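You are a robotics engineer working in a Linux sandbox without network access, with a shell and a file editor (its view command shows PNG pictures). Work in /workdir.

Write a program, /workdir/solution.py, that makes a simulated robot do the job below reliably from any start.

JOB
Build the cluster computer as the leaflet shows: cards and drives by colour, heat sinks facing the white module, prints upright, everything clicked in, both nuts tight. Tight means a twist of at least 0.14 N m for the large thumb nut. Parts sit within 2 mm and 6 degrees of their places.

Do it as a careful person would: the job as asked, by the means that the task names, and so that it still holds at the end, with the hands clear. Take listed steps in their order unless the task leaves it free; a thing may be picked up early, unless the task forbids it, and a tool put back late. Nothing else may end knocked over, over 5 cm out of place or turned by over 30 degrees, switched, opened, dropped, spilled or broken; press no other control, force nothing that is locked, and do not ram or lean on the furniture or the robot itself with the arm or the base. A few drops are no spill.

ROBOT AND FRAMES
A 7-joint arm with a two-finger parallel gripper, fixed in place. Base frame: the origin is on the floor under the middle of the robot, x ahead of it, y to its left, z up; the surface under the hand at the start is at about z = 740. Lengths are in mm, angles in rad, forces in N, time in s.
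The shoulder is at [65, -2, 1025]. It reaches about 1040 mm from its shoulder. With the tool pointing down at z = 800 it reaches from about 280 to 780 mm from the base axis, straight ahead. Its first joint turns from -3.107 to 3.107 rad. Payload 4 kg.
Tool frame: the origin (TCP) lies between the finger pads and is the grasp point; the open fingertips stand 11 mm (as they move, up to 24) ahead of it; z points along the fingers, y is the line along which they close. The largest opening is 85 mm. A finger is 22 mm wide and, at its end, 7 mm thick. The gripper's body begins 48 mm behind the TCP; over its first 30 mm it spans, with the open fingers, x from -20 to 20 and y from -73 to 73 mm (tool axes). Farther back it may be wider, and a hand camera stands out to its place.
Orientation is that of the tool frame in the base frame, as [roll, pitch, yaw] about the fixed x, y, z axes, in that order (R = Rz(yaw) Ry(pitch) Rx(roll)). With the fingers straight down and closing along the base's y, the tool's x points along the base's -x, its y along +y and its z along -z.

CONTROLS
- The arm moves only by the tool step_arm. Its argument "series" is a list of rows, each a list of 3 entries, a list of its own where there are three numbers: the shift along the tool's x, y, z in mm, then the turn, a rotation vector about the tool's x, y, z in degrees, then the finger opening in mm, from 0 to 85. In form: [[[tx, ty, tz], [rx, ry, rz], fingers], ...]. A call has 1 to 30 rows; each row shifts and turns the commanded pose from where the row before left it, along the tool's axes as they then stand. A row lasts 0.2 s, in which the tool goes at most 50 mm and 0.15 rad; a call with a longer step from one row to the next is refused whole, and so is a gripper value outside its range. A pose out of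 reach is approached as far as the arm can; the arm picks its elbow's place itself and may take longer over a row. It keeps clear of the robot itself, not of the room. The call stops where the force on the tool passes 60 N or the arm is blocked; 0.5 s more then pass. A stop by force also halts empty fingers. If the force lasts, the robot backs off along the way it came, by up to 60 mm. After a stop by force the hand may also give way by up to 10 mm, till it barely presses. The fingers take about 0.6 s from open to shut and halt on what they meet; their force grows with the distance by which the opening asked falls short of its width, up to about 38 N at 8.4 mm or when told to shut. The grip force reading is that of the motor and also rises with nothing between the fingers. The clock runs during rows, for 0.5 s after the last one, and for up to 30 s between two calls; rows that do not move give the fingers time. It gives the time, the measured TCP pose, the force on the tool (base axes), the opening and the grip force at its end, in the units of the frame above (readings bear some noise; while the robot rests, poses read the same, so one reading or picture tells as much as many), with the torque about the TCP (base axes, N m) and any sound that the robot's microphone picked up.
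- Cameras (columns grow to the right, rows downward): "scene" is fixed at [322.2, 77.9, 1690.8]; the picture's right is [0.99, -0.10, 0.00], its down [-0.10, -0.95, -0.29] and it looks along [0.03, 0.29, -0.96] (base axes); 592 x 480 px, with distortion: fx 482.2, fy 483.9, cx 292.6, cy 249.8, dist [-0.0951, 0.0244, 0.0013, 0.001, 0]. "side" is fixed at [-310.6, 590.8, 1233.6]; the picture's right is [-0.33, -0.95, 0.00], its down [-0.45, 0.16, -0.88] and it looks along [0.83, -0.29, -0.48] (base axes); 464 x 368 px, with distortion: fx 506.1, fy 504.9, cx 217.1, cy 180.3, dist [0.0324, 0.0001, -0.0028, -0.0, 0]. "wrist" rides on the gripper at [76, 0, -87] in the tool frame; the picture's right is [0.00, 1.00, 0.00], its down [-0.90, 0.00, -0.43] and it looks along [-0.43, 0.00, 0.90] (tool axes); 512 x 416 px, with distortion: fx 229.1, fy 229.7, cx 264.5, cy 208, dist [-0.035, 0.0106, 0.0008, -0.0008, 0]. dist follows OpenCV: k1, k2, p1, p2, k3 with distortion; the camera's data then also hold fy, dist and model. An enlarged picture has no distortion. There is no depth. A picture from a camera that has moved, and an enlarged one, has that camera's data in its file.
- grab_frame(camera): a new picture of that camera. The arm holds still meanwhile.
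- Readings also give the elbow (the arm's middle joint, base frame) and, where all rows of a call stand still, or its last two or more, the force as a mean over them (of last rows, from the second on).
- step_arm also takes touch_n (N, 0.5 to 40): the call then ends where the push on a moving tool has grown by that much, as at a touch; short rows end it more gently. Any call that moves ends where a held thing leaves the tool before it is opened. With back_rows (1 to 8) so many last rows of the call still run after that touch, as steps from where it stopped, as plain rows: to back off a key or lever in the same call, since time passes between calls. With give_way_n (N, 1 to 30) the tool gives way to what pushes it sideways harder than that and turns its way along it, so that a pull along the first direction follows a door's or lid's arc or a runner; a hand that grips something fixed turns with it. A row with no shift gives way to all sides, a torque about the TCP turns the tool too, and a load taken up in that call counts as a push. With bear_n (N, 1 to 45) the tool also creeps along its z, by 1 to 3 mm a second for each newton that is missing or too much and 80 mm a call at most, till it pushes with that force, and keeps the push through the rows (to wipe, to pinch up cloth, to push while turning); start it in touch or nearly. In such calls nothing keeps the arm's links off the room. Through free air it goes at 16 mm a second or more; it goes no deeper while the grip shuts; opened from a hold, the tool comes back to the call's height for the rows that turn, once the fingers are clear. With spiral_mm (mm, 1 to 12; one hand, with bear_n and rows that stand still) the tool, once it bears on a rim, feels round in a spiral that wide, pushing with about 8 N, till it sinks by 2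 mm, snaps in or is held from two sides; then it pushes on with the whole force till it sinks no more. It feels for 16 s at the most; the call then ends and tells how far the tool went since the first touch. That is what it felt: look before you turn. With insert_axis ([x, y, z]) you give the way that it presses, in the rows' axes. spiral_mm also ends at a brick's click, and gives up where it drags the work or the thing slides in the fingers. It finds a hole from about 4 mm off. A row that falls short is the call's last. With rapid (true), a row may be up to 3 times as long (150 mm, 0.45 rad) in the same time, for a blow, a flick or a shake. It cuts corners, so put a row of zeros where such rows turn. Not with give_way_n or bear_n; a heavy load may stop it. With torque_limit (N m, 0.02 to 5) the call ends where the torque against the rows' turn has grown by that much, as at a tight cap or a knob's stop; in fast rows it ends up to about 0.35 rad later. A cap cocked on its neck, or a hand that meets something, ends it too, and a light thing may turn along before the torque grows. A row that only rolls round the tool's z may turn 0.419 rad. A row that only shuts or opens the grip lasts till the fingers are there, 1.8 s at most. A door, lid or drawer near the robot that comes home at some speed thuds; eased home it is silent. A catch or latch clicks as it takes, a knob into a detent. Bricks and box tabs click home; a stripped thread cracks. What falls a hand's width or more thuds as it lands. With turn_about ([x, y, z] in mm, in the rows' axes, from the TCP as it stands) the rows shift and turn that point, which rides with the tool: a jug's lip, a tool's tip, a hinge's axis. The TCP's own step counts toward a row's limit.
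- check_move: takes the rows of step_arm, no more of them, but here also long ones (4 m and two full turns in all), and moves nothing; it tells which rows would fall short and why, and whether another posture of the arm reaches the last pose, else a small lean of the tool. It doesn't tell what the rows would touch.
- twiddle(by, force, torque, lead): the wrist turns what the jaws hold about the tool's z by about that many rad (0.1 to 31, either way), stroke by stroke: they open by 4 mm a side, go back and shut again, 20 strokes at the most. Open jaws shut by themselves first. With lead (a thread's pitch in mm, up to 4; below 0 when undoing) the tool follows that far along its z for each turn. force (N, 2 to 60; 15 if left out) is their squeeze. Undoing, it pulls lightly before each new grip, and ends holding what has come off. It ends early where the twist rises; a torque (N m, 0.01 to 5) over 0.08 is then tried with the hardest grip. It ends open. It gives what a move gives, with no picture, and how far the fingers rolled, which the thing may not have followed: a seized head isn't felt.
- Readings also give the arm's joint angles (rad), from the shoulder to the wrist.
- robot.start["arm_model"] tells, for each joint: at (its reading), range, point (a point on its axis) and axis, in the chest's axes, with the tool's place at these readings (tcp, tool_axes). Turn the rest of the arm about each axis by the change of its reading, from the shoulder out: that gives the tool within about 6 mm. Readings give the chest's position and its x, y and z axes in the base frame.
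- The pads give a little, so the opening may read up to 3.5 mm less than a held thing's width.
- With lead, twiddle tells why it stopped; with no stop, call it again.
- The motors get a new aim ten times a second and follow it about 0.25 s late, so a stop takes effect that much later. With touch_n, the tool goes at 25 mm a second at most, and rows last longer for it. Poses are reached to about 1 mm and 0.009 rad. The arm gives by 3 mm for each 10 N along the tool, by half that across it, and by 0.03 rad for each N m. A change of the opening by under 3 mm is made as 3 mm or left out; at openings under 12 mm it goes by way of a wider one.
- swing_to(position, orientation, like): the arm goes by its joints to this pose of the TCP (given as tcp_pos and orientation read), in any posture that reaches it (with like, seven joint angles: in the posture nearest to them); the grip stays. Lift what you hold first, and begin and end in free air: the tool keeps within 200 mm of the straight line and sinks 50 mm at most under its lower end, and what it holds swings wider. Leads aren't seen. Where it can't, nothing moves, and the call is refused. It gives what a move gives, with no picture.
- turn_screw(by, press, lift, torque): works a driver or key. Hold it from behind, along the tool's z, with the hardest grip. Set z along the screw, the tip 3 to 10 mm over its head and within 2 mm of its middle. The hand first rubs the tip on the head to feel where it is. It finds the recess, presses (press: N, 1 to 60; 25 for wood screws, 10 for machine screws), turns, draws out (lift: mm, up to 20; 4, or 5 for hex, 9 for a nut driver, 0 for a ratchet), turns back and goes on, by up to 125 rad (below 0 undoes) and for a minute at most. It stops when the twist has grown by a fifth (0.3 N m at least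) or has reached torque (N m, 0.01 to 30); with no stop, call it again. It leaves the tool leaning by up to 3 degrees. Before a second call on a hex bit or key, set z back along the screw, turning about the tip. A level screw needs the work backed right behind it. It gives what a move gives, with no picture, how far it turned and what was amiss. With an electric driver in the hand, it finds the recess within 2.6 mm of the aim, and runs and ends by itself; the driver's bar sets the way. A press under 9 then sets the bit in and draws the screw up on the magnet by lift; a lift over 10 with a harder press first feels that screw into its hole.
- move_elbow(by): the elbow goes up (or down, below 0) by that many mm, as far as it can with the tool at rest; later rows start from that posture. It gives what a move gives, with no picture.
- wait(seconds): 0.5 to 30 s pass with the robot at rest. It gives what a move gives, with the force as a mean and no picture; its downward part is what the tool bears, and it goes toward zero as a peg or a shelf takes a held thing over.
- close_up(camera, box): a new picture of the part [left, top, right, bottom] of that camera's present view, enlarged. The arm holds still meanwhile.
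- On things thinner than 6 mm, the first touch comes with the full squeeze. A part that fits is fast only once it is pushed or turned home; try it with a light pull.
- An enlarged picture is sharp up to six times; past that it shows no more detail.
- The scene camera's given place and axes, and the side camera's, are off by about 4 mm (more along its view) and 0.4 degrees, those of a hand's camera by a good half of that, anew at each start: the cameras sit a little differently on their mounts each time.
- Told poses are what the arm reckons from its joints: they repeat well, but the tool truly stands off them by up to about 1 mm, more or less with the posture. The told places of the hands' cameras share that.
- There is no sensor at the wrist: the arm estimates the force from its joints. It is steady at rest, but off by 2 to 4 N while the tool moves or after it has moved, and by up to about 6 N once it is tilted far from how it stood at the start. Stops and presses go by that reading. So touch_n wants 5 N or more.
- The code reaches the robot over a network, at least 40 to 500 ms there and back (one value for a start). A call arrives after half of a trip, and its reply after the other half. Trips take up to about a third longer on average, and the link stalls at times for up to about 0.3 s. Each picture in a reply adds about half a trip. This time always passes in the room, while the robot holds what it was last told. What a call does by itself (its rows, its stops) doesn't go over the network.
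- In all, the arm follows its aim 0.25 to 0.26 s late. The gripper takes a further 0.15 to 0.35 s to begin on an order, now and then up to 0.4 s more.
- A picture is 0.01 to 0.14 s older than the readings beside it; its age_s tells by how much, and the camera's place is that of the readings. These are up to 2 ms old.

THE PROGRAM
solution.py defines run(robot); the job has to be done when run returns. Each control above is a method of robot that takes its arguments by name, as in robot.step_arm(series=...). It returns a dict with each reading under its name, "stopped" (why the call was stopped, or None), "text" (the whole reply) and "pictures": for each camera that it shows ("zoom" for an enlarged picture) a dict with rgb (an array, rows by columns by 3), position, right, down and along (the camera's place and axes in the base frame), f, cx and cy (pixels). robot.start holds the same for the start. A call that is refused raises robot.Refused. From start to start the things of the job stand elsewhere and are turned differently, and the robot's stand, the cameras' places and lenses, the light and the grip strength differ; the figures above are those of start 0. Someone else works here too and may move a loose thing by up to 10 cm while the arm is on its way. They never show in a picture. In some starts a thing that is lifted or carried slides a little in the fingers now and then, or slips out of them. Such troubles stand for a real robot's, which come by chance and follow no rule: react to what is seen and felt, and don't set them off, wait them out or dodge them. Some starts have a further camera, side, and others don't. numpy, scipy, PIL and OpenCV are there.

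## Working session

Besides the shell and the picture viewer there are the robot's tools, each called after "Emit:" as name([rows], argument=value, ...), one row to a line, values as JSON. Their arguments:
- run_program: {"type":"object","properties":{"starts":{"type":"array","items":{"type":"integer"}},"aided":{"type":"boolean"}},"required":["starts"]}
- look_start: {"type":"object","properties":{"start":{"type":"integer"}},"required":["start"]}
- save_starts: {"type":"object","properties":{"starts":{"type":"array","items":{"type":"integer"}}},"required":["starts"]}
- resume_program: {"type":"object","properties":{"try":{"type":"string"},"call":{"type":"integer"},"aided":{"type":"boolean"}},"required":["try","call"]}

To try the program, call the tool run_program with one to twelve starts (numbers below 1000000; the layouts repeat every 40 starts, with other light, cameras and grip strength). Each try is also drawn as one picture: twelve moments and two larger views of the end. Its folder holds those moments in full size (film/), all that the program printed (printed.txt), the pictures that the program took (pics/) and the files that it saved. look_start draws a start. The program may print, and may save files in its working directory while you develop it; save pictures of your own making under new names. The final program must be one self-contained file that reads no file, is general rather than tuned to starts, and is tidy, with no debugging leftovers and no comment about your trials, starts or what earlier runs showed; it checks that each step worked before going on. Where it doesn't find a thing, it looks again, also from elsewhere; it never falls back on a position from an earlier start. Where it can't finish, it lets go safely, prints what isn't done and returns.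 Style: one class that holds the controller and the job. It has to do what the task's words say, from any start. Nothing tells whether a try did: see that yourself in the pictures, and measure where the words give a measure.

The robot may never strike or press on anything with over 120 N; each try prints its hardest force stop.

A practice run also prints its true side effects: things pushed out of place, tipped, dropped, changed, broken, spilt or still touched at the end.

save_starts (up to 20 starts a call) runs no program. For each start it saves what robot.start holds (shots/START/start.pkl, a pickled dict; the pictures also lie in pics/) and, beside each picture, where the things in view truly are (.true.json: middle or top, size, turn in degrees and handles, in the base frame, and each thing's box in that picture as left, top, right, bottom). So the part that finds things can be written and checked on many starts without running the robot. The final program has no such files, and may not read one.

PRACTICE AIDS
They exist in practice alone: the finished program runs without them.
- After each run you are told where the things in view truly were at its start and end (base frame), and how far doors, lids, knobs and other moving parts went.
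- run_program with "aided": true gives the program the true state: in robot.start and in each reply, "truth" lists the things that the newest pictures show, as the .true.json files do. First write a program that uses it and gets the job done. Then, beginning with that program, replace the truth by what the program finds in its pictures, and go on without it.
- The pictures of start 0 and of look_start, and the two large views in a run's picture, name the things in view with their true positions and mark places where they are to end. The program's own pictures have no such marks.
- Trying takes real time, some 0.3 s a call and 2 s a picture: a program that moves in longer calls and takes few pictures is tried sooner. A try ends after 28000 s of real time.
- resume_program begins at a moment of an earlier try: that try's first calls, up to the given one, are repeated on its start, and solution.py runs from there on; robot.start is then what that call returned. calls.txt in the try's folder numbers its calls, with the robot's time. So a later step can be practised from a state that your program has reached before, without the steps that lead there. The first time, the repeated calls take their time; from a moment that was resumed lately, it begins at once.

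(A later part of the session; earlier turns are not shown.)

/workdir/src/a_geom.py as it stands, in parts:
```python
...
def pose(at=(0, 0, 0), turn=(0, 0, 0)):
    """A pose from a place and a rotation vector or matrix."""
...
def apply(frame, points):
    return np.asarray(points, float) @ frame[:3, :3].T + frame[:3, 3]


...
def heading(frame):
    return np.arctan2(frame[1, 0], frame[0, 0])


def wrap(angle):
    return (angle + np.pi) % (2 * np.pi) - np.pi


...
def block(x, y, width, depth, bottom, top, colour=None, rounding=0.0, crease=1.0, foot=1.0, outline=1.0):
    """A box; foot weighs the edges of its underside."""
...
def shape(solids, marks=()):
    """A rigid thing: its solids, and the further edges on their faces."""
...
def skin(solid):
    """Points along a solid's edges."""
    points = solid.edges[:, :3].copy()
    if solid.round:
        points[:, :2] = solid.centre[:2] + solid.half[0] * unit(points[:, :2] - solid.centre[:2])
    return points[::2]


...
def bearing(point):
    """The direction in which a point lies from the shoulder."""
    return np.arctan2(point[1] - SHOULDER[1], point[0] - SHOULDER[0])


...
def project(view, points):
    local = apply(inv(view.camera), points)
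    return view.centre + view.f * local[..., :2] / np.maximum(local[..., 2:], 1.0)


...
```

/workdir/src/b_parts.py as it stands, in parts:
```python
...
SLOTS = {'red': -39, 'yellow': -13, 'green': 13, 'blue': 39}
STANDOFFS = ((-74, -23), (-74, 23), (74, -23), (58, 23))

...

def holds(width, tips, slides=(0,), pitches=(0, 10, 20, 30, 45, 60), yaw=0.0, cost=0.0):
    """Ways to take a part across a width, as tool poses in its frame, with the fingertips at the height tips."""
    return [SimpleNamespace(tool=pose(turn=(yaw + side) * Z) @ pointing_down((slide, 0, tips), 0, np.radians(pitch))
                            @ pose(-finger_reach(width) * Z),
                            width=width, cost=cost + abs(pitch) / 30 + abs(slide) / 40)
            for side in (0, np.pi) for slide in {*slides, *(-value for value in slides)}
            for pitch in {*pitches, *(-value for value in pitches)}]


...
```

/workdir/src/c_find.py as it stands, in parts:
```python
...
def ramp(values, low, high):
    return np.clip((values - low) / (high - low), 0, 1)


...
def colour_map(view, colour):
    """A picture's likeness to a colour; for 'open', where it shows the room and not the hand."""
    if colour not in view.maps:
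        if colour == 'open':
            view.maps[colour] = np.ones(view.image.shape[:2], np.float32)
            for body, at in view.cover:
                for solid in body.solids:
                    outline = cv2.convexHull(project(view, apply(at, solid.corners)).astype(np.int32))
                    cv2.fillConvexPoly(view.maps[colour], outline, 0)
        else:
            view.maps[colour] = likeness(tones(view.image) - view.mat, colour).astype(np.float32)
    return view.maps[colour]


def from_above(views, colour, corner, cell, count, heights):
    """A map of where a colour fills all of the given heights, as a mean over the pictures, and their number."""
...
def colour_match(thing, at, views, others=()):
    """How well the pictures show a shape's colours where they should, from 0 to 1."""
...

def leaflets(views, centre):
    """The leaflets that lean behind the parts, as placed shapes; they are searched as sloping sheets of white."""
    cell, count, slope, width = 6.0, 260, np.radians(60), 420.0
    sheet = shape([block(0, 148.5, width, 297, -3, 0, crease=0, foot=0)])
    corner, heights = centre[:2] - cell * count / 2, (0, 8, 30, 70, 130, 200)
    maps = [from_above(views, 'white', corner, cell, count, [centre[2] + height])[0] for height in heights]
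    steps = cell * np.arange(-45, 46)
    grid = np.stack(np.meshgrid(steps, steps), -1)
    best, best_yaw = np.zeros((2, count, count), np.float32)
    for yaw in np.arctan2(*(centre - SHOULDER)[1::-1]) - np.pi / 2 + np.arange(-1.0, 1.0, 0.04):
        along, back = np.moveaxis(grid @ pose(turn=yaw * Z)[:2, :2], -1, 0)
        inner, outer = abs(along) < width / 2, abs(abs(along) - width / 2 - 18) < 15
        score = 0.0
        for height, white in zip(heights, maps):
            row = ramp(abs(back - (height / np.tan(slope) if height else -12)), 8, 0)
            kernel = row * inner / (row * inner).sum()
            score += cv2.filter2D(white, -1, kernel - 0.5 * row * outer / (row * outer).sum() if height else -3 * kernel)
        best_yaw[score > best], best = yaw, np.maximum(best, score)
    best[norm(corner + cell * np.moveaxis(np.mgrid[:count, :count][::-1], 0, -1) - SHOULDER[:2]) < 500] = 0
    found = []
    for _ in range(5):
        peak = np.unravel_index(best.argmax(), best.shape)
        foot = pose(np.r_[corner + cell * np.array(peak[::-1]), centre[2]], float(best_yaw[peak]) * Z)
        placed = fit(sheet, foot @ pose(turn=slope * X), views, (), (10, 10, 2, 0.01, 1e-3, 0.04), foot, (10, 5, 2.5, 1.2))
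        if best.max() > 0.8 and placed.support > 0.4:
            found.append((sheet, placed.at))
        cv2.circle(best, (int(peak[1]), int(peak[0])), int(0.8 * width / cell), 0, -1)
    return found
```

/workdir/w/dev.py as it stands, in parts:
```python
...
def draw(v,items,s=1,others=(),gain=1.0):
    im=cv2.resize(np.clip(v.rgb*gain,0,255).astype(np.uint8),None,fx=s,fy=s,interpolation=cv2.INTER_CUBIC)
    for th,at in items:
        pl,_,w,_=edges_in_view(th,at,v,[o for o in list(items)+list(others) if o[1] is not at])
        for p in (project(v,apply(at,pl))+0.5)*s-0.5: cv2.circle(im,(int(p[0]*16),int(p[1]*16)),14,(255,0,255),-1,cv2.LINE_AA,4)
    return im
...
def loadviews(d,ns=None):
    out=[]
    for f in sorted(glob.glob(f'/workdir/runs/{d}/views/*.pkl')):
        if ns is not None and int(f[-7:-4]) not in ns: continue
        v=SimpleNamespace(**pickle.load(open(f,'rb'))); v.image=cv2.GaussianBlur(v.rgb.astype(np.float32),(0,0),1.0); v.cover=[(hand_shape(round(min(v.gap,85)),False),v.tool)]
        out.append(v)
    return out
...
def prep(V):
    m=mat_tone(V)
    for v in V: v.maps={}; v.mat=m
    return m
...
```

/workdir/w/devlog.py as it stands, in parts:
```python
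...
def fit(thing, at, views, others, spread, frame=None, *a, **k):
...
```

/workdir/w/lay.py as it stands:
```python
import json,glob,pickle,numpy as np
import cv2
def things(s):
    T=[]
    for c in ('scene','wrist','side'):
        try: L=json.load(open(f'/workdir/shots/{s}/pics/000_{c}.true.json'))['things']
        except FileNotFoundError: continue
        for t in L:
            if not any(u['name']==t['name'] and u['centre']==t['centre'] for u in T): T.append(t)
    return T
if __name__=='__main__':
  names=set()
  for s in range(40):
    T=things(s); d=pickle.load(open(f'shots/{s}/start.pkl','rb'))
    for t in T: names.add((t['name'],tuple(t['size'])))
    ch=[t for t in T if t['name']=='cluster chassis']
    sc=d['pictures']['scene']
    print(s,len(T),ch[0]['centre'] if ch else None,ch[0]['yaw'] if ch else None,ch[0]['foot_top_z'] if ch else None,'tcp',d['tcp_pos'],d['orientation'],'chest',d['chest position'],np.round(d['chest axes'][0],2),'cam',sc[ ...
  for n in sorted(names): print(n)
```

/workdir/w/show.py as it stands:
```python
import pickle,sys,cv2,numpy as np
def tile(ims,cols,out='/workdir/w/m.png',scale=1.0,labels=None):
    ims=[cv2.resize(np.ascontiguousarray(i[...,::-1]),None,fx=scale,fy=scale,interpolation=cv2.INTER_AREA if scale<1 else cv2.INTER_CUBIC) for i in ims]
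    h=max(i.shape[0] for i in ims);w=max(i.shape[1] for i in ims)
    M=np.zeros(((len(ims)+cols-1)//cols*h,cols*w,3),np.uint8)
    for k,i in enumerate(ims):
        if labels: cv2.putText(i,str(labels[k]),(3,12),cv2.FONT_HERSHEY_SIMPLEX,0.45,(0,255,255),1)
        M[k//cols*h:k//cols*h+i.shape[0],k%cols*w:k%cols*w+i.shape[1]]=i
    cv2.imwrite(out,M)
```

Emit:
run_program(starts=[168,181,182,188,192,174,169,189,171,196,163,199])

```text
start 168: the program ran to its end; ended at 38 s after 23 calls; force stops 0; side effects: none; picture: runs/021_start168/film.png
truly, at the start (base frame, mm): cluster chassis middle [390.0, 345.0, 789.0], turned -45.0 degrees; cream card guide middle [286.0, 548.0, 760.0], turned -33.0 degrees; cream card guide middle [431.0, 547.0, 760.0], turned -48.0 degrees; cooling fan middle [598.0, 334.0, 765.0], turned -28.0 degrees; silver pillar middle [382.0, 534.0, 785.0], turned -41.0 degrees; silver pillar middle [415.0, 505.0, 785.0], turned -41.0 degrees; black top plate middle [381.0, 138.0, 754.0], turned -41.0 degrees; green backplane middle [213.0, 319.0, 758.0], turned 144.0 degrees; orange power module middle [470.0, 208.0, 754.0], turned -21.0 degrees; white network module middle [501.0, 163.0, 754.0], turned -52.0 degrees; red compute card middle [244.0, 472.0, 782.0], turned -40.0 degrees; red flash drive middle [542.0, 236.0, 763.0], turned -45.0 degrees; yellow compute card middle [198.0, 511.0, 782.0], turned -40.0 degrees; yellow flash drive middle [587.0, 191.0, 763.0], turned -45.0 degrees; green compute card middle [267.0, 453.0, 782.0], turned -40.0 degrees; green flash drive middle [519.0, 259.0, 763.0], turned -45.0 degrees
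truly, at the end (base frame, mm): cluster chassis middle [390.0, 345.0, 789.0], turned -45.0 degrees; cream card guide middle [286.0, 548.0, 760.0], turned -33.0 degrees; cream card guide middle [431.0, 547.0, 760.0], turned -48.0 degrees; cooling fan middle [598.0, 334.0, 765.0], turned -28.0 degrees; silver pillar middle [382.0, 534.0, 785.0], turned -41.0 degrees; silver pillar middle [415.0, 505.0, 785.0], turned -41.0 degrees; black top plate middle [381.0, 138.0, 754.0], turned -41.0 degrees; green backplane middle [213.0, 319.0, 758.0], turned 144.0 degrees; orange power module middle [470.0, 208.0, 754.0], turned -21.0 degrees; white network module middle [501.0, 163.0, 754.0], turned -52.0 degrees; red compute card middle [244.0, 472.0, 782.0], turned -40.0 degrees; red flash drive middle [542.0, 236.0, 763.0], turned -45.0 degrees; yellow compute card middle [198.0, 511.0, 782.0], turned -40.0 degrees; yellow flash drive middle [587.0, 191.0, 763.0], turned -45.0 degrees; green compute card middle [267.0, 453.0, 782.0], turned -40.0 degrees; green flash drive middle [519.0, 259.0, 763.0], turned -45.0 degrees

start 181: the program ran to its end; ended at 43 s after 23 calls; force stops 0; side effects: none; picture: runs/021_start181/film.png
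truly, at the start (base frame, mm): cluster chassis middle [546.0, 169.0, 789.0], turned -90.0 degrees; cream card guide middle [640.0, 354.0, 760.0], turned -82.0 degrees; cream card guide middle [765.0, 357.0, 760.0], turned 100.0 degrees; cooling fan middle [721.0, 71.0, 765.0], turned 146.0 degrees; silver pillar middle [660.0, 257.0, 785.0], turned -75.0 degrees; silver pillar middle [672.0, 215.0, 785.0], turned -75.0 degrees; black top plate middle [423.0, 35.0, 754.0], turned -99.0 degrees; green backplane middle [406.0, 351.0, 755.0], turned -97.0 degrees; orange power module middle [524.0, 13.0, 754.0], turned 22.0 degrees; white network module middle [517.0, -43.0, 754.0], turned -89.0 degrees; red compute card middle [556.0, 376.0, 782.0], turned -72.0 degrees; red flash drive middle [587.0, 3.0, 763.0], turned -87.0 degrees; yellow compute card middle [538.0, 433.0, 782.0], turned -72.0 degrees; yellow flash drive middle [590.0, -61.0, 763.0], turned -87.0 degrees; green compute card middle [566.0, 348.0, 782.0], turned -72.0 degrees; green flash drive middle [585.0, 35.0, 763.0], turned -87.0 degrees
truly, at the end (base frame, mm): cluster chassis middle [546.0, 169.0, 789.0], turned -90.0 degrees; cream card guide middle [640.0, 354.0, 760.0], turned -82.0 degrees; cream card guide middle [765.0, 357.0, 760.0], turned 100.0 degrees; cooling fan middle [721.0, 71.0, 765.0], turned 146.0 degrees; silver pillar middle [660.0, 257.0, 785.0], turned -75.0 degrees; silver pillar middle [672.0, 215.0, 785.0], turned -75.0 degrees; black top plate middle [423.0, 35.0, 754.0], turned -99.0 degrees; green backplane middle [406.0, 351.0, 755.0], turned -97.0 degrees; orange power module middle [524.0, 13.0, 754.0], turned 22.0 degrees; white network module middle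 [517.0, -43.0, 754.0], turned -89.0 degrees; red compute card middle [556.0, 376.0, 782.0], turned -72.0 degrees; red flash drive middle [587.0, 3.0, 763.0], turned -87.0 degrees; yellow compute card middle [538.0, 433.0, 782.0], turned -72.0 degrees; yellow flash drive middle [590.0, -61.0, 763.0], turned -87.0 degrees; green compute card middle [566.0, 348.0, 782.0], turned -72.0 degrees; green flash drive middle [585.0, 35.0, 763.0], turned -87.0 degrees

start 182: the program ran to its end; ended at 40 s after 23 calls; force stops 0; side effects: none; picture: runs/021_start182/film.png
truly, at the start (base frame, mm): cluster chassis middle [470.0, -32.0, 789.0], turned -90.0 degrees; cream card guide middle [637.0, 178.0, 760.0], turned 82.0 degrees; cream card guide middle [580.0, 216.0, 760.0], turned 66.0 degrees; cooling fan middle [627.0, -278.0, 765.0], turned -65.0 degrees; silver pillar middle [596.0, 58.0, 785.0], turned -92.0 degrees; silver pillar middle [595.0, 14.0, 785.0], turned -92.0 degrees; black top plate middle [327.0, -116.0, 754.0], turned -83.0 degrees; green backplane middle [351.0, 176.0, 756.0], turned -116.0 degrees; orange power module middle [421.0, -174.0, 754.0], turned -89.0 degrees; white network module middle [413.0, -227.0, 754.0], turned 54.0 degrees; red compute card middle [480.0, 161.0, 782.0], turned -109.0 degrees; red flash drive middle [541.0, -197.0, 763.0], turned -94.0 degrees; yellow compute card middle [499.0, 218.0, 782.0], turned -109.0 degrees; yellow flash drive middle [537.0, -261.0, 763.0], turned -94.0 degrees; green compute card middle [470.0, 132.0, 782.0], turned -109.0 degrees; green flash drive middle [543.0, -165.0, 763.0], turned -94.0 degrees
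truly, at the end (base frame, mm): cluster chassis middle [470.0, -32.0, 789.0], turned -90.0 degrees; cream card guide middle [637.0, 178.0, 760.0], turned 82.0 degrees; cream card guide middle [580.0, 216.0, 760.0], turned 66.0 degrees; cooling fan middle [627.0, -278.0, 765.0], turned -65.0 degrees; silver pillar middle [596.0, 58.0, 785.0], turned -92.0 degrees; silver pillar middle [595.0, 14.0, 785.0], turned -92.0 degrees; black top plate middle [327.0, -116.0, 754.0], turned -83.0 degrees; green backplane middle [351.0, 176.0, 756.0], turned -116.0 degrees; orange power module middle [421.0, -174.0, 754.0], turned -89.0 degrees; white network module middle [413.0, -227.0, 754.0], turned 54.0 degrees; red compute card middle [480.0, 161.0, 782.0], turned -109.0 degrees; red flash drive middle [541.0, -197.0, 763.0], turned -94.0 degrees; yellow compute card middle [499.0, 218.0, 782.0], turned -109.0 degrees; yellow flash drive middle [537.0, -261.0, 763.0], turned -94.0 degrees; green compute card middle [470.0, 132.0, 782.0], turned -109.0 degrees; green flash drive middle [543.0, -165.0, 763.0], turned -94.0 degrees

start 188: the program ran to its end; ended at 40 s after 23 calls; force stops 0; side effects: none; picture: runs/021_start188/film.png
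truly, at the start (base frame, mm): cluster chassis middle [244.0, 495.0, 789.0], turned 145.0 degrees; cream card guide middle [155.0, 673.0, 760.0], turned -40.0 degrees; cream card guide middle [196.0, 729.0, 760.0], turned 98.0 degrees; cooling fan middle [488.0, 424.0, 765.0], turned 171.0 degrees; silver pillar middle [299.0, 645.0, 785.0], turned -34.0 degrees; silver pillar middle [335.0, 621.0, 785.0], turned -34.0 degrees; black top plate middle [196.0, 363.0, 754.0], turned -43.0 degrees; green backplane middle [-16.0, 537.0, 755.0], turned -19.0 degrees; orange power module middle [322.0, 353.0, 754.0], turned 55.0 degrees; white network module middle [308.0, 217.0, 754.0], turned 175.0 degrees; red compute card middle [88.0, 629.0, 782.0], turned -57.0 degrees; red flash drive middle [382.0, 384.0, 763.0], turned -46.0 degrees; yellow compute card middle [55.0, 679.0, 782.0], turned -57.0 degrees; yellow flash drive middle [426.0, 338.0, 763.0], turned -46.0 degrees; green compute card middle [105.0, 604.0, 782.0], turned -57.0 degrees; green flash drive middle [360.0, 407.0, 763.0], turned -46.0 degrees
truly, at the end (base frame, mm): cluster chassis middle [244.0, 495.0, 789.0], turned 145.0 degrees; cream card guide middle [155.0, 673.0, 760.0], turned -40.0 degrees; cream card guide middle [196.0, 729.0, 760.0], turned 98.0 degrees; cooling fan middle [488.0, 424.0, 765.0], turned 171.0 degrees; silver pillar middle [299.0, 645.0, 785.0], turned -34.0 degrees; silver pillar middle [335.0, 621.0, 785.0], turned -34.0 degrees; black top plate middle [196.0, 363.0, 754.0], turned -43.0 degrees; green backplane middle [-16.0, 537.0, 755.0], turned -19.0 degrees; orange power module middle [322.0, 353.0, 754.0], turned 55.0 degrees; white network module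 middle [308.0, 217.0, 754.0], turned 175.0 degrees; red compute card middle [88.0, 629.0, 782.0], turned -57.0 degrees; red flash drive middle [382.0, 384.0, 763.0], turned -46.0 degrees; yellow compute card middle [55.0, 679.0, 782.0], turned -57.0 degrees; yellow flash drive middle [426.0, 338.0, 763.0], turned -46.0 degrees; green compute card middle [105.0, 604.0, 782.0], turned -57.0 degrees; green flash drive middle [360.0, 407.0, 763.0], turned -46.0 degrees

start 192: the program ran to its end; ended at 32 s after 23 calls; force stops 0; side effects: none; picture: runs/021_start192/film.png
truly, at the start (base frame, mm): cluster chassis middle [426.0, 451.0, 789.0], turned -45.0 degrees; cream card guide middle [134.0, 512.0, 760.0], turned -46.0 degrees; cream card guide middle [349.0, 632.0, 760.0], turned -177.0 degrees; cooling fan middle [597.0, 516.0, 765.0], turned 68.0 degrees; silver pillar middle [441.0, 594.0, 785.0], turned -29.0 degrees; silver pillar middle [480.0, 573.0, 785.0], turned -29.0 degrees; black top plate middle [411.0, 240.0, 754.0], turned -34.0 degrees; green backplane middle [273.0, 436.0, 758.0], turned 130.0 degrees; orange power module middle [490.0, 278.0, 754.0], turned -105.0 degrees; white network module middle [559.0, 261.0, 754.0], turned -145.0 degrees; red compute card middle [275.0, 560.0, 782.0], turned -45.0 degrees; red flash drive middle [561.0, 349.0, 763.0], turned -34.0 degrees; yellow compute card middle [232.0, 602.0, 782.0], turned -45.0 degrees; yellow flash drive middle [614.0, 313.0, 763.0], turned -34.0 degrees; green compute card middle [296.0, 538.0, 782.0], turned -45.0 degrees; green flash drive middle [535.0, 367.0, 763.0], turned -34.0 degrees
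truly, at the end (base frame, mm): cluster chassis middle [426.0, 451.0, 789.0], turned -45.0 degrees; cream card guide middle [134.0, 512.0, 760.0], turned -46.0 degrees; cream card guide middle [349.0, 632.0, 760.0], turned -177.0 degrees; cooling fan middle [597.0, 516.0, 765.0], turned 68.0 degrees; silver pillar middle [441.0, 594.0, 785.0], turned -29.0 degrees; silver pillar middle [480.0, 573.0, 785.0], turned -29.0 degrees; black top plate middle [411.0, 240.0, 754.0], turned -34.0 degrees; green backplane middle [273.0, 436.0, 758.0], turned 130.0 degrees; orange power module middle [490.0, 278.0, 754.0], turned -105.0 degrees; white network module middle [559.0, 261.0, 754.0], turned -145.0 degrees; red compute card middle [275.0, 560.0, 782.0], turned -45.0 degrees; red flash drive middle [561.0, 349.0, 763.0], turned -34.0 degrees; yellow compute card middle [232.0, 602.0, 782.0], turned -45.0 degrees; yellow flash drive middle [614.0, 313.0, 763.0], turned -34.0 degrees; green compute card middle [296.0, 538.0, 782.0], turned -45.0 degrees; green flash drive middle [535.0, 367.0, 763.0], turned -34.0 degrees

start 174: the program ran to its end; ended at 34 s after 23 calls; force stops 0; side effects: none; picture: runs/021_start174/film.png
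truly, at the start (base frame, mm): cluster chassis middle [289.0, 536.0, 789.0], turned -41.0 degrees; cream card guide middle [286.0, 885.0, 760.0], turned -116.0 degrees; cream card guide middle [225.0, 704.0, 760.0], turned 75.0 degrees; cooling fan middle [510.0, 473.0, 765.0], turned 145.0 degrees; silver pillar middle [324.0, 697.0, 785.0], turned -64.0 degrees; silver pillar middle [344.0, 658.0, 785.0], turned -64.0 degrees; black top plate middle [260.0, 334.0, 754.0], turned -46.0 degrees; green backplane middle [39.0, 750.0, 756.0], turned 57.0 degrees; orange power module middle [328.0, 369.0, 754.0], turned 22.0 degrees; white network module middle [389.0, 351.0, 754.0], turned 140.0 degrees; red compute card middle [112.0, 639.0, 782.0], turned -44.0 degrees; red flash drive middle [446.0, 423.0, 763.0], turned -46.0 degrees; yellow compute card middle [69.0, 681.0, 782.0], turned -44.0 degrees; yellow flash drive middle [491.0, 378.0, 763.0], turned -46.0 degrees; green compute card middle [134.0, 618.0, 782.0], turned -44.0 degrees; green flash drive middle [424.0, 446.0, 763.0], turned -46.0 degrees
truly, at the end (base frame, mm): cluster chassis middle [289.0, 536.0, 789.0], turned -41.0 degrees; cream card guide middle [286.0, 885.0, 760.0], turned -116.0 degrees; cream card guide middle [225.0, 704.0, 760.0], turned 75.0 degrees; cooling fan middle [510.0, 473.0, 765.0], turned 145.0 degrees; silver pillar middle [324.0, 697.0, 785.0], turned -64.0 degrees; silver pillar middle [344.0, 658.0, 785.0], turned -64.0 degrees; black top plate middle [260.0, 334.0, 754.0], turned -46.0 degrees; green backplane middle [39.0, 750.0, 756.0], turned 57.0 degrees; orange power module middle [328.0, 369.0, 754.0], turned 22.0 degrees; white network module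 middle [389.0, 351.0, 754.0], turned 140.0 degrees; red compute card middle [112.0, 639.0, 782.0], turned -44.0 degrees; red flash drive middle [446.0, 423.0, 763.0], turned -46.0 degrees; yellow compute card middle [69.0, 681.0, 782.0], turned -44.0 degrees; yellow flash drive middle [491.0, 378.0, 763.0], turned -46.0 degrees; green compute card middle [134.0, 618.0, 782.0], turned -44.0 degrees; green flash drive middle [424.0, 446.0, 763.0], turned -46.0 degrees

start 169: the program ran to its end; ended at 36 s after 23 calls; force stops 0; side effects: none; picture: runs/021_start169/film.png
truly, at the start (base frame, mm): cluster chassis middle [345.0, 520.0, 789.0], turned -44.0 degrees; cream card guide middle [237.0, 725.0, 760.0], turned -56.0 degrees; cream card guide middle [301.0, 777.0, 760.0], turned -31.0 degrees; cooling fan middle [593.0, 488.0, 765.0], turned -147.0 degrees; silver pillar middle [425.0, 678.0, 785.0], turned -26.0 degrees; silver pillar middle [465.0, 659.0, 785.0], turned -26.0 degrees; black top plate middle [321.0, 317.0, 754.0], turned -48.0 degrees; green backplane middle [107.0, 552.0, 758.0], turned 113.0 degrees; orange power module middle [432.0, 313.0, 754.0], turned -9.0 degrees; white network module middle [474.0, 276.0, 754.0], turned 149.0 degrees; red compute card middle [209.0, 651.0, 782.0], turned -49.0 degrees; red flash drive middle [516.0, 424.0, 763.0], turned -48.0 degrees; yellow compute card middle [169.0, 696.0, 782.0], turned -49.0 degrees; yellow flash drive middle [559.0, 376.0, 763.0], turned -48.0 degrees; green compute card middle [229.0, 628.0, 782.0], turned -49.0 degrees; green flash drive middle [495.0, 448.0, 763.0], turned -48.0 degrees
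truly, at the end (base frame, mm): cluster chassis middle [345.0, 520.0, 789.0], turned -44.0 degrees; cream card guide middle [237.0, 725.0, 760.0], turned -56.0 degrees; cream card guide middle [301.0, 777.0, 760.0], turned -31.0 degrees; cooling fan middle [593.0, 488.0, 765.0], turned -147.0 degrees; silver pillar middle [425.0, 678.0, 785.0], turned -26.0 degrees; silver pillar middle [465.0, 659.0, 785.0], turned -26.0 degrees; black top plate middle [321.0, 317.0, 754.0], turned -48.0 degrees; green backplane middle [107.0, 552.0, 758.0], turned 113.0 degrees; orange power module middle [432.0, 313.0, 754.0], turned -9.0 degrees; white network module middle [474.0, 276.0, 754.0], turned 149.0 degrees; red compute card middle [209.0, 651.0, 782.0], turned -49.0 degrees; red flash drive middle [516.0, 424.0, 763.0], turned -48.0 degrees; yellow compute card middle [169.0, 696.0, 782.0], turned -49.0 degrees; yellow flash drive middle [559.0, 376.0, 763.0], turned -48.0 degrees; green compute card middle [229.0, 628.0, 782.0], turned -49.0 degrees; green flash drive middle [495.0, 448.0, 763.0], turned -48.0 degrees

start 189: the program ran to its end; ended at 44 s after 23 calls; force stops 0; side effects: none; picture: runs/021_start189/film.png
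truly, at the start (base frame, mm): cluster chassis middle [487.0, 22.0, 789.0], turned -88.0 degrees; cream card guide middle [653.0, 266.0, 760.0], turned 175.0 degrees; cream card guide middle [562.0, 241.0, 760.0], turned 80.0 degrees; cooling fan middle [616.0, -150.0, 765.0], turned -150.0 degrees; silver pillar middle [605.0, 123.0, 785.0], turned -101.0 degrees; silver pillar middle [597.0, 79.0, 785.0], turned -101.0 degrees; black top plate middle [320.0, -119.0, 754.0], turned -79.0 degrees; green backplane middle [306.0, 110.0, 758.0], turned -68.0 degrees; orange power module middle [429.0, -150.0, 754.0], turned -170.0 degrees; white network module middle [422.0, -215.0, 754.0], turned -71.0 degrees; red compute card middle [460.0, 232.0, 782.0], turned -88.0 degrees; red flash drive middle [532.0, -157.0, 763.0], turned -87.0 degrees; yellow compute card middle [458.0, 292.0, 782.0], turned -88.0 degrees; yellow flash drive middle [535.0, -221.0, 763.0], turned -87.0 degrees; green compute card middle [461.0, 202.0, 782.0], turned -88.0 degrees; green flash drive middle [531.0, -125.0, 763.0], turned -87.0 degrees
truly, at the end (base frame, mm): cluster chassis middle [487.0, 22.0, 789.0], turned -88.0 degrees; cream card guide middle [653.0, 266.0, 760.0], turned 175.0 degrees; cream card guide middle [562.0, 241.0, 760.0], turned 80.0 degrees; cooling fan middle [616.0, -150.0, 765.0], turned -150.0 degrees; silver pillar middle [605.0, 123.0, 785.0], turned -101.0 degrees; silver pillar middle [597.0, 79.0, 785.0], turned -101.0 degrees; black top plate middle [320.0, -119.0, 754.0], turned -79.0 degrees; green backplane middle [306.0, 110.0, 758.0], turned -68.0 degrees; orange power module middle [429.0, -150.0, 754.0], turned -170.0 degrees; white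 network module middle [422.0, -215.0, 754.0], turned -71.0 degrees; red compute card middle [460.0, 232.0, 782.0], turned -88.0 degrees; red flash drive middle [532.0, -157.0, 763.0], turned -87.0 degrees; yellow compute card middle [458.0, 292.0, 782.0], turned -88.0 degrees; yellow flash drive middle [535.0, -221.0, 763.0], turned -87.0 degrees; green compute card middle [461.0, 202.0, 782.0], turned -88.0 degrees; green flash drive middle [531.0, -125.0, 763.0], turned -87.0 degrees

start 171: the program ran to its end; ended at 39 s after 23 calls; force stops 0; side effects: none; picture: runs/021_start171/film.png
truly, at the start (base frame, mm): cluster chassis middle [294.0, 461.0, 789.0], turned -49.0 degrees; cream card guide middle [199.0, 636.0, 760.0], turned 117.0 degrees; cream card guide middle [264.0, 681.0, 760.0], turned -58.0 degrees; cooling fan middle [495.0, 410.0, 765.0], turned 54.0 degrees; silver pillar middle [349.0, 637.0, 785.0], turned -75.0 degrees; silver pillar middle [360.0, 595.0, 785.0], turned -75.0 degrees; black top plate middle [266.0, 246.0, 754.0], turned -33.0 degrees; green backplane middle [60.0, 408.0, 752.0], turned -47.0 degrees; orange power module middle [386.0, 307.0, 754.0], turned -49.0 degrees; white network module middle [401.0, 248.0, 754.0], turned 35.0 degrees; red compute card middle [123.0, 578.0, 782.0], turned -50.0 degrees; red flash drive middle [441.0, 348.0, 763.0], turned -43.0 degrees; yellow compute card middle [84.0, 624.0, 782.0], turned -50.0 degrees; yellow flash drive middle [488.0, 304.0, 763.0], turned -43.0 degrees; green compute card middle [142.0, 555.0, 782.0], turned -50.0 degrees; green flash drive middle [418.0, 370.0, 763.0], turned -43.0 degrees
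truly, at the end (base frame, mm): cluster chassis middle [294.0, 461.0, 789.0], turned -49.0 degrees; cream card guide middle [199.0, 636.0, 760.0], turned 117.0 degrees; cream card guide middle [264.0, 681.0, 760.0], turned -58.0 degrees; cooling fan middle [495.0, 410.0, 765.0], turned 54.0 degrees; silver pillar middle [349.0, 637.0, 785.0], turned -75.0 degrees; silver pillar middle [360.0, 595.0, 785.0], turned -75.0 degrees; black top plate middle [266.0, 246.0, 754.0], turned -33.0 degrees; green backplane middle [60.0, 408.0, 752.0], turned -47.0 degrees; orange power module middle [386.0, 307.0, 754.0], turned -49.0 degrees; white network module middle [401.0, 248.0, 754.0], turned 35.0 degrees; red compute card middle [123.0, 578.0, 782.0], turned -50.0 degrees; red flash drive middle [441.0, 348.0, 763.0], turned -43.0 degrees; yellow compute card middle [84.0, 624.0, 782.0], turned -50.0 degrees; yellow flash drive middle [488.0, 304.0, 763.0], turned -43.0 degrees; green compute card middle [142.0, 555.0, 782.0], turned -50.0 degrees; green flash drive middle [418.0, 370.0, 763.0], turned -43.0 degrees

start 196: the program ran to its end; ended at 34 s after 23 calls; force stops 0; side effects: none; picture: runs/021_start196/film.png
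truly, at the start (base frame, mm): cluster chassis middle [465.0, 61.0, 789.0], turned -86.0 degrees; cream card guide middle [537.0, 283.0, 760.0], turned 103.0 degrees; cream card guide middle [692.0, 311.0, 760.0], turned 12.0 degrees; cooling fan middle [648.0, -157.0, 765.0], turned -78.0 degrees; silver pillar middle [595.0, 135.0, 785.0], turned -96.0 degrees; silver pillar middle [590.0, 91.0, 785.0], turned -96.0 degrees; black top plate middle [322.0, -51.0, 754.0], turned -94.0 degrees; green backplane middle [339.0, 193.0, 758.0], turned -91.0 degrees; orange power module middle [444.0, -106.0, 754.0], turned -40.0 degrees; white network module middle [352.0, -190.0, 754.0], turned -42.0 degrees; red compute card middle [438.0, 278.0, 782.0], turned -81.0 degrees; red flash drive middle [564.0, -119.0, 763.0], turned -90.0 degrees; yellow compute card middle [429.0, 337.0, 782.0], turned -81.0 degrees; yellow flash drive middle [564.0, -183.0, 763.0], turned -90.0 degrees; green compute card middle [443.0, 248.0, 782.0], turned -81.0 degrees; green flash drive middle [564.0, -87.0, 763.0], turned -90.0 degrees
truly, at the end (base frame, mm): cluster chassis middle [465.0, 61.0, 789.0], turned -86.0 degrees; cream card guide middle [537.0, 283.0, 760.0], turned 103.0 degrees; cream card guide middle [692.0, 311.0, 760.0], turned 12.0 degrees; cooling fan middle [648.0, -157.0, 765.0], turned -78.0 degrees; silver pillar middle [595.0, 135.0, 785.0], turned -96.0 degrees; silver pillar middle [590.0, 91.0, 785.0], turned -96.0 degrees; black top plate middle [322.0, -51.0, 754.0], turned -94.0 degrees; green backplane middle [339.0, 193.0, 758.0], turned -91.0 degrees; orange power module middle [444.0, -106.0, 754.0], turned -40.0 degrees; white network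 module middle [352.0, -190.0, 754.0], turned -42.0 degrees; red compute card middle [438.0, 278.0, 782.0], turned -81.0 degrees; red flash drive middle [564.0, -119.0, 763.0], turned -90.0 degrees; yellow compute card middle [429.0, 337.0, 782.0], turned -81.0 degrees; yellow flash drive middle [564.0, -183.0, 763.0], turned -90.0 degrees; green compute card middle [443.0, 248.0, 782.0], turned -81.0 degrees; green flash drive middle [564.0, -87.0, 763.0], turned -90.0 degrees

start 163: the program ran to its end; ended at 34 s after 23 calls; force stops 0; side effects: none; picture: runs/021_start163/film.png
truly, at the start (base frame, mm): cluster chassis middle [387.0, 490.0, 789.0], turned -38.0 degrees; cream card guide middle [264.0, 687.0, 760.0], turned -45.0 degrees; cream card guide middle [302.0, 740.0, 760.0], turned 109.0 degrees; cooling fan middle [439.0, 226.0, 765.0], turned 99.0 degrees; silver pillar middle [364.0, 681.0, 785.0], turned -51.0 degrees; silver pillar middle [391.0, 647.0, 785.0], turned -51.0 degrees; black top plate middle [335.0, 351.0, 754.0], turned -37.0 degrees; green backplane middle [147.0, 566.0, 754.0], turned 138.0 degrees; orange power module middle [505.0, 382.0, 754.0], turned -66.0 degrees; white network module middle [486.0, 305.0, 754.0], turned -110.0 degrees; red compute card middle [256.0, 604.0, 782.0], turned -43.0 degrees; red flash drive middle [600.0, 444.0, 763.0], turned -61.0 degrees; yellow compute card middle [212.0, 645.0, 782.0], turned -43.0 degrees; yellow flash drive middle [631.0, 388.0, 763.0], turned -61.0 degrees; green compute card middle [277.0, 583.0, 782.0], turned -43.0 degrees; green flash drive middle [584.0, 472.0, 763.0], turned -61.0 degrees
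truly, at the end (base frame, mm): cluster chassis middle [387.0, 490.0, 789.0], turned -38.0 degrees; cream card guide middle [264.0, 687.0, 760.0], turned -45.0 degrees; cream card guide middle [302.0, 740.0, 760.0], turned 109.0 degrees; cooling fan middle [439.0, 226.0, 765.0], turned 99.0 degrees; silver pillar middle [364.0, 681.0, 785.0], turned -51.0 degrees; silver pillar middle [391.0, 647.0, 785.0], turned -51.0 degrees; black top plate middle [335.0, 351.0, 754.0], turned -37.0 degrees; green backplane middle [147.0, 566.0, 754.0], turned 138.0 degrees; orange power module middle [505.0, 382.0, 754.0], turned -66.0 degrees; white network module middle [486.0, 305.0, 754.0], turned -110.0 degrees; red compute card middle [256.0, 604.0, 782.0], turned -43.0 degrees; red flash drive middle [600.0, 444.0, 763.0], turned -61.0 degrees; yellow compute card middle [212.0, 645.0, 782.0], turned -43.0 degrees; yellow flash drive middle [631.0, 388.0, 763.0], turned -61.0 degrees; green compute card middle [277.0, 583.0, 782.0], turned -43.0 degrees; green flash drive middle [584.0, 472.0, 763.0], turned -61.0 degrees

start 199: the program ran to its end; ended at 35 s after 23 calls; force stops 0; side effects: none; picture: runs/021_start199/film.png
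truly, at the start (base frame, mm): cluster chassis middle [338.0, 524.0, 789.0], turned -48.0 degrees; cream card guide middle [424.0, 695.0, 760.0], turned 109.0 degrees; cream card guide middle [222.0, 726.0, 760.0], turned -29.0 degrees; cooling fan middle [592.0, 469.0, 765.0], turned -57.0 degrees; silver pillar middle [374.0, 657.0, 785.0], turned -54.0 degrees; silver pillar middle [400.0, 622.0, 785.0], turned -54.0 degrees; black top plate middle [314.0, 345.0, 754.0], turned -55.0 degrees; green backplane middle [88.0, 553.0, 755.0], turned 146.0 degrees; orange power module middle [416.0, 383.0, 754.0], turned -54.0 degrees; white network module middle [461.0, 332.0, 754.0], turned -95.0 degrees; red compute card middle [185.0, 641.0, 782.0], turned -48.0 degrees; red flash drive middle [477.0, 418.0, 763.0], turned -47.0 degrees; yellow compute card middle [146.0, 686.0, 782.0], turned -48.0 degrees; yellow flash drive middle [520.0, 371.0, 763.0], turned -47.0 degrees; green compute card middle [205.0, 618.0, 782.0], turned -48.0 degrees; green flash drive middle [455.0, 442.0, 763.0], turned -47.0 degrees
truly, at the end (base frame, mm): cluster chassis middle [338.0, 524.0, 789.0], turned -48.0 degrees; cream card guide middle [424.0, 695.0, 760.0], turned 109.0 degrees; cream card guide middle [222.0, 726.0, 760.0], turned -29.0 degrees; cooling fan middle [592.0, 469.0, 765.0], turned -57.0 degrees; silver pillar middle [374.0, 657.0, 785.0], turned -54.0 degrees; silver pillar middle [400.0, 622.0, 785.0], turned -54.0 degrees; black top plate middle [314.0, 345.0, 754.0], turned -55.0 degrees; green backplane middle [88.0, 553.0, 755.0], turned 146.0 degrees; orange power module middle [416.0, 383.0, 754.0], turned -54.0 degrees; white network module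 middle [461.0, 332.0, 754.0], turned -95.0 degrees; red compute card middle [185.0, 641.0, 782.0], turned -48.0 degrees; red flash drive middle [477.0, 418.0, 763.0], turned -47.0 degrees; yellow compute card middle [146.0, 686.0, 782.0], turned -48.0 degrees; yellow flash drive middle [520.0, 371.0, 763.0], turned -47.0 degrees; green compute card middle [205.0, 618.0, 782.0], turned -48.0 degrees; green flash drive middle [455.0, 442.0, 763.0], turned -47.0 degrees
```

```bash
cd /workdir; for d in runs/021_*; do echo $d $(grep -E "^chassis|calibrated|Error|Trouble|STOP|says" $d/log.txt | cut -c1-150 | tr -s ' '); done
python3 - <<'E'
s=open('/workdir/src/c_find.py').read()
a=s.index("def leaflets(")
s=s[:a]+'''def leaflets(views, centre):
    """The leaflets that lean behind the parts, each as a slab; they are searched as sloping sheets of white."""
    cell, count, slope, width = 6.0, 260, np.radians(60), 420.0
    sheet, slab = (shape([block(0, 148.5, width, 297, -depth, 0, 'white', crease=0, foot=0)]) for depth in (3, 250))
    corner, heights = centre[:2] - cell * count / 2, (0, 8, 30, 70, 130, 200)
    maps = [from_above(views, 'white', corner, cell, count, [centre[2] + height])[0] for height in heights]
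    steps = cell * np.arange(-45, 46)
    grid = np.stack(np.meshgrid(steps, steps), -1)
    best, best_yaw = np.zeros((2, count, count), np.float32)
    for yaw in bearing(centre) - np.pi / 2 + np.arange(-0.8, 0.8, 0.04):
        along, back = np.moveaxis(grid @ pose(turn=yaw * Z)[:2, :2], -1, 0)
        inner, outer = abs(along) < width / 2, abs(abs(along) - width / 2 - 18) < 15
        score = 0.0
        for height, white in zip(heights, maps):
            row = ramp(abs(back - (height / np.tan(slope) if height else -12)), 8, 0)
            kernel = row * inner / (row * inner).sum()
            score += cv2.filter2D(white, -1, kernel - 0.5 * row * outer / (row * outer).sum() if height else -3 * kernel)
        best_yaw[score > best], best = yaw, np.maximum(best, score)
    found = []
    for _ in range(5):
        peak = np.unravel_index(best.argmax(), best.shape)
        foot = pose(np.r_[corner + cell * np.array(peak[::-1]), centre[2]], float(best_yaw[peak]) * Z)
        placed = fit(sheet, foot @ pose(turn=slope * X), views, (), (10, 10, 2, 0.01, 1e-3, 0.04), foot, (10, 5, 2.5, 1.2))
        found.append((sheet, placed.at, best.max(), placed.support, colour_match(sheet, placed.at, views)))
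        cv2.circle(best, (int(peak[1]), int(peak[0])), int(0.8 * width / cell), 0, -1)
    return found
'''
open('/workdir/src/c_find.py','w').write(s)
E
cat > w/tl.py <<'E'
exec(open('/workdir/w/dev.py').read())
import time; ims=[]
for d in sorted(glob.glob('/workdir/runs/021_*')):
    d=d.split('/')[-1]; V=loadviews(d,range(7,15)); prep(V); ch=V[0].chassis; t0=time.time(); F=pose(ch[:3,3],(bearing(ch[:3,3])-np.pi/2)*Z)
    L=leaflets(V,apply(ch,(0,20,0)))
    print(d[9:],' '.join(f"({apply(inv(F),at[:3,3])[0]:.0f},{apply(inv(F),at[:3,3])[1]:.0f},{np.degrees(wrap(heading(at)-heading(F))):.0f}|{p:.1f} {s:.2f} {c:.2f})" for _,at,p,s,c in L if p>0.5))
    ims+=[cv2.resize(draw(v,[l[:2] for l in L if l[2]>1.2]),(300,244),interpolation=cv2.INTER_AREA) for v in (V[2],V[3],V[5])]
tile(ims,6)
E
python3 w/tl.py
```

```text
runs/021_start163 chassis [377.7 486.7 741.7 -38.5 0.3] [0.998, 0.429, -0.031, 1.225, 0.016, 1.491, -0.007] pics 2 calibrated [380.2 483.5 740. -38.5 0. ] [ 1.83 -0.9 0.77 -0.21 0.2 0.17] [ 5.05 -0.14 0.09]
runs/021_start168 chassis [382.2 338. 741.1 -44.9 0.2] [0.974, 0.429, -0.005, 1.227, -0.003, 1.489, 0.002] pics 2 calibrated [383.5 338.4 740. -45.1 0. ] [ 0.43 -0.04 0.18 0.19 0.02 0.11] [ 5.09 -0.08 0.04]
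runs/021_start169 chassis [337.2 512.7 740.7 -44.3 0.3] [1.012, 0.428, 0.002, 1.225, -0.005, 1.491, 0.01] pics 2 calibrated [338.3 512.7 740. -44.3 0. ] [-1.83 -0.64 -0.13 0.04 0.45 0.13] [ 5.21 -0.04 -0.01]
runs/021_start171 chassis [285.3 455. 743. -48.6 0.1] [1.126, 0.424, 0.009, 1.23, -0.002, 1.489, 0.009] pics 2 calibrated [286.6 454.6 740. -48.9 0. ] [ 2.79 -1.33 2.57 0.08 -0.28 0.17] [ 5.16 -0.03 0. ]
runs/021_start174 chassis [279.1 527.7 739.3 -40.9 0.1] [1.26, 0.428, -0.002, 1.225, 0.003, 1.489, 0.003] pics 2 calibrated [282.4 528.7 740. -41. 0. ] [ 1.31 0.4 -1.73 0.18 0.06 0.16] [ 5.21 -0.07 0.04]
runs/021_start181 chassis [539.3 168.6 743.1 -89.6 0.2] [0.297, 0.428, -0.019, 1.227, 0.007, 1.491, -0.007] pics 2 calibrated [536. 168.6 740.1 -89.8 0. ] [-1.77 1.24 4.8 0.03 0.01 0.2 ] [ 4.93 -0.09 0.07]
runs/021_start182 chassis [464.4 -27.8 742.5 -90. 0.1] [0.058, 0.429, 0.03, 1.223, -0.016, 1.492, 0.014] pics 2 calibrated [462. -31.1 740.2 -90.1 0. ] [ 1.3 -1.6 4.24 -0.44 0.23 -0.13] [ 5.13 0.02 -0. ]
runs/021_start188 chassis [249.3 506.1 744.8 144.7 0.2] [1.218, 0.429, -0.054, 1.225, 0.023, 1.491, -0.01] pics 2 calibrated [250.1 503. 740.2 144.5 0. ] [-0.17 -1.31 6.11 -0.14 0.17 0.23] [ 5.14 -0.05 0.01]
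runs/021_start189 chassis [475.4 20. 736.9 -87.4 0.2] [0.099, 0.426, 0.035, 1.23, -0.017, 1.487, 0.019] pics 2 calibrated [475.6 21.9 739.9 -87.7 0. ] [-2.05 2.29 -3.58 0.13 -0.06 0.08] [ 5.3 -0.11 0.07]
runs/021_start192 chassis [420.3 443.3 743.5 -45.3 0. ] [0.986, 0.426, -0.002, 1.227, 0.0, 1.487, 0.0] pics 2 calibrated [419.2 445.5 740.1 -45.3 0. ] [-1.57 -1.71 3.55 0.15 -0.01 -0.1 ] [ 5.07 -0.01 0.01]
runs/021_start196 chassis [451.5 60.8 737.3 -85.9 0.4] [0.276, 0.426, 0.023, 1.229, -0.009, 1.487, 0.007] pics 2 calibrated [454.5 60.4 739.9 -86. 0. ] [ 0.38 -2.66 -4.14 -0.23 0. 0.05] [ 5.13 -0. -0.01]
runs/021_start199 chassis [333. 522.6 743.7 -48.5 0.2] [1.173, 0.428, -0.035, 1.227, 0.016, 1.489, -0.009] pics 2 calibrated [330.9 518.6 740.1 -48.5 0. ] [ 0.97 0.66 5.43 -0.23 -0.19 0.01] [ 5.14 -0.08 0.02]
163 (-13,228,-8|2.8 0.71 0.81) (-379,289,-10|1.7 0.61 0.87) (322,286,30|0.6 0.33 0.64) (-306,-78,-10|0.6 0.48 0.09)
168 (-4,215,-2|3.5 0.64 0.61) (-388,213,-1|1.9 0.55 0.78) (-299,-147,-4|1.0 0.47 0.01) (326,246,12|0.7 0.51 0.40)
169 (108,226,-13|2.7 0.70 0.82) (431,301,44|1.9 0.47 0.65) (-368,327,-17|1.3 0.46 0.54)
171 (41,228,-18|3.5 0.70 0.75) (374,296,43|2.1 0.66 0.94) (-410,337,-19|1.4 0.51 0.46)
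174 (89,212,-23|3.2 0.74 0.81) (430,231,34|2.6 0.69 0.59) (-249,313,-20|1.3 0.43 0.76)
181 (124,250,-17|2.8 0.80 0.81) (463,300,38|1.6 0.51 0.44) (-205,312,-20|1.1 0.43 0.47) (-250,-186,-21|0.5 0.27 0.24)
182 (43,264,14|3.3 0.69 0.75) (-328,158,-5|1.9 0.45 0.34)
188 (67,197,-28|3.3 0.71 0.76) (403,173,25|2.9 0.60 0.89) (-371,365,-25|1.1 0.51 0.64)
189 (5,236,-15|3.6 0.82 0.79) (-366,204,-3|2.1 0.30 0.45) (341,329,43|1.1 0.61 0.57) (-469,-144,-4|1.0 0.47 0.11) (-3,-276,-2|0.5 0.18 0.00)
192 (-43,246,-6|2.4 0.73 0.80) (-396,252,-4|2.0 0.36 0.42) (-303,-122,-9|1.2 0.38 0.00) (289,331,37|0.6 0.33 0.66)
196 (42,231,-6|3.6 0.72 0.80) (-416,275,-8|1.7 0.58 0.80) (371,339,42|1.2 0.60 0.65) (-9,-248,-3|0.7 0.52 0.00)
199 (114,239,-19|3.0 0.82 0.80) (446,290,41|1.8 0.57 0.65) (-369,336,-18|1.2 0.52 0.54) (-39,-279,-5|0.5 0.30 0.01)
```

```bash
cd /workdir; python3 - <<'E'
s=open('/workdir/src/c_find.py').read()
a=s.index("def leaflets(")
s=s[:a]+'''def leaflet(views, centre):
    """The most evident leaflet behind a point, searched as a sloping sheet of white; None if there is none."""
    cell, count, slope = 6.0, 260, np.radians(60)
    corner, heights = centre[:2] - cell * count / 2, (0, 8, 30, 70, 130)
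    maps = [from_above(views, 'white', corner, cell, count, [centre[2] + height]) for height in heights]
    steps = cell * np.arange(-36, 37)
    grid = np.stack(np.meshgrid(steps, steps), -1)
    best = (0.0, None)
    for yaw in bearing(centre) - np.pi / 2 + np.arange(-0.8, 0.8, 0.04):
        along, back = np.moveaxis(grid @ pose(turn=yaw * Z)[:2, :2], -1, 0)
        score = 0.0
        for height, (white, seen) in zip(heights, maps):
            row = ramp(abs(back - (height / np.tan(slope) if height else -12)), 8, 0) * (abs(along) < LEAFLET_WIDTH / 2)
            score += cv2.filter2D(white - 0.3 * seen.clip(0, 1) if height else -2 * white, -1, row / row.sum())
        if score.max() > best[0]:
            peak = np.unravel_index(score.argmax(), score.shape)
            best = (score.max(), pose(np.r_[corner + cell * np.array(peak[::-1]), centre[2]], yaw * Z))
    if best[1] is None:
        return None
    sheet = leaflet_shape(3)
    placed = fit(sheet, best[1] @ pose(turn=slope * X), views, (), (10, 10, 2, 0.01, 1e-3, 0.04), best[1], (10, 5, 2.5, 1.2))
    return placed.at, best[0], placed.support, colour_match(sheet, placed.at, views)
'''
old=s[s.index("            for body, at in view.cover:"):s.index("        else:\n            view.maps[colour] = likeness")]
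new='''            for body, at in view.cover:
                for solid in body.solids:
                    points = apply(at, np.vstack([solid.corners, skin(solid)]))
                    points = points[apply(inv(view.camera), points)[:, 2] > 5]
                    if len(points):
                        cv2.fillConvexPoly(view.maps[colour], cv2.convexHull(project(view, points).astype(np.int32)), 0)
'''
s=s.replace(old,new)
open('/workdir/src/c_find.py','w').write(s)
s=open('/workdir/src/b_parts.py').read()
s=s.replace("def holds(",'''def leaflet_shape(depth):
    """A leaflet with its foot along x and its print toward z, and so much of the room behind it."""
    return shape([block(0, 148.5, LEAFLET_WIDTH, 297, -depth, 0, 'white', crease=0, foot=0)])


def holds(''').replace("STANDOFFS = (","LEAFLET_WIDTH = 420.0\nSTANDOFFS = (",1)
open('/workdir/src/b_parts.py','w').write(s)
E
cat > w/tl.py <<'E'
exec(open('/workdir/w/dev.py').read())
import time; ims=[]
for d in sorted(glob.glob('/workdir/runs/021_*')):
    d=d.split('/')[-1]; V=loadviews(d,range(7,15)); prep(V); ch=V[0].chassis; t0=time.time(); F=pose(ch[:3,3],(bearing(ch[:3,3])-np.pi/2)*Z); L=[]; C=[list(v.cover) for v in V]
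    for _ in range(3):
        r=leaflet(V,apply(ch,(0,20,0)))
        if r is None: break
        L.append(r)
        for v in V: v.cover.append((leaflet_shape(3),r[0])); del v.maps['open']
    for v,c in zip(V,C): v.cover=c
    print(d[9:],' '.join(f"({apply(inv(F),at[:3,3])[0]:.0f},{apply(inv(F),at[:3,3])[1]:.0f},{np.degrees(wrap(heading(at)-heading(F))):.0f}|{p:.2f} {s:.2f} {c:.2f})" for at,p,s,c in L),round(time.time()-t0,1))
    ims+=[cv2.resize(draw(v,[(leaflet_shape(3),l[0]) for l in L[:2]]),(300,244),interpolation=cv2.INTER_AREA) for v in (V[2],V[3],V[5])]
tile(ims,6)
E
python3 w/tl.py
```

```text
163 (-137,248,-8|1.96 0.61 0.75) (-456,299,-12|0.78 0.65 0.53) (9,277,-6|0.54 0.62 1.00) 3.1
168 (-4,215,-2|1.87 0.64 0.61) (-365,214,0|1.29 0.51 1.00) (-505,210,1|0.30 0.58 0.64) 3.0
169 (114,228,-12|1.85 0.73 0.94) (-417,347,-17|0.80 0.62 0.67) (452,323,44|0.50 0.55 0.38) 3.6
171 (41,228,-18|1.91 0.70 0.75) (-394,329,-17|0.85 0.42 0.54) (374,298,43|0.64 0.64 0.79) 4.1
174 (89,212,-23|1.90 0.74 0.81) (445,240,34|0.88 0.65 0.66) (445,240,34|0.81 0.60 0.00) 3.2
181 (124,250,-17|2.00 0.80 0.81) (-403,378,-18|0.51 0.56 0.57) (492,312,38|0.48 0.00 0.80) 3.2
182 (43,264,14|1.77 0.69 0.75) (-325,161,-8|0.91 0.40 0.40) (-307,256,-21|0.63 0.53 0.55) 3.6
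188 (67,197,-28|1.90 0.71 0.76) (-377,369,-25|0.68 0.61 0.70) (468,189,24|0.63 0.56 0.92) 2.9
189 (5,236,-15|2.00 0.82 0.79) (-495,208,-1|1.28 0.61 0.53) (-447,403,-47|0.34 0.14 0.80) 2.7
192 (-43,246,-6|1.92 0.73 0.80) (-454,256,-7|1.33 0.46 0.59) (-420,-104,-9|0.25 0.50 0.34) 2.6
196 (51,229,-7|2.03 0.69 0.86) (-470,283,-9|1.13 0.57 0.52) (-459,274,-9|0.26 0.62 0.34) 2.8
199 (115,239,-19|2.00 0.81 0.81) (-412,349,-18|0.78 0.75 0.76) (467,293,41|0.56 0.00 0.60) 3.1
```

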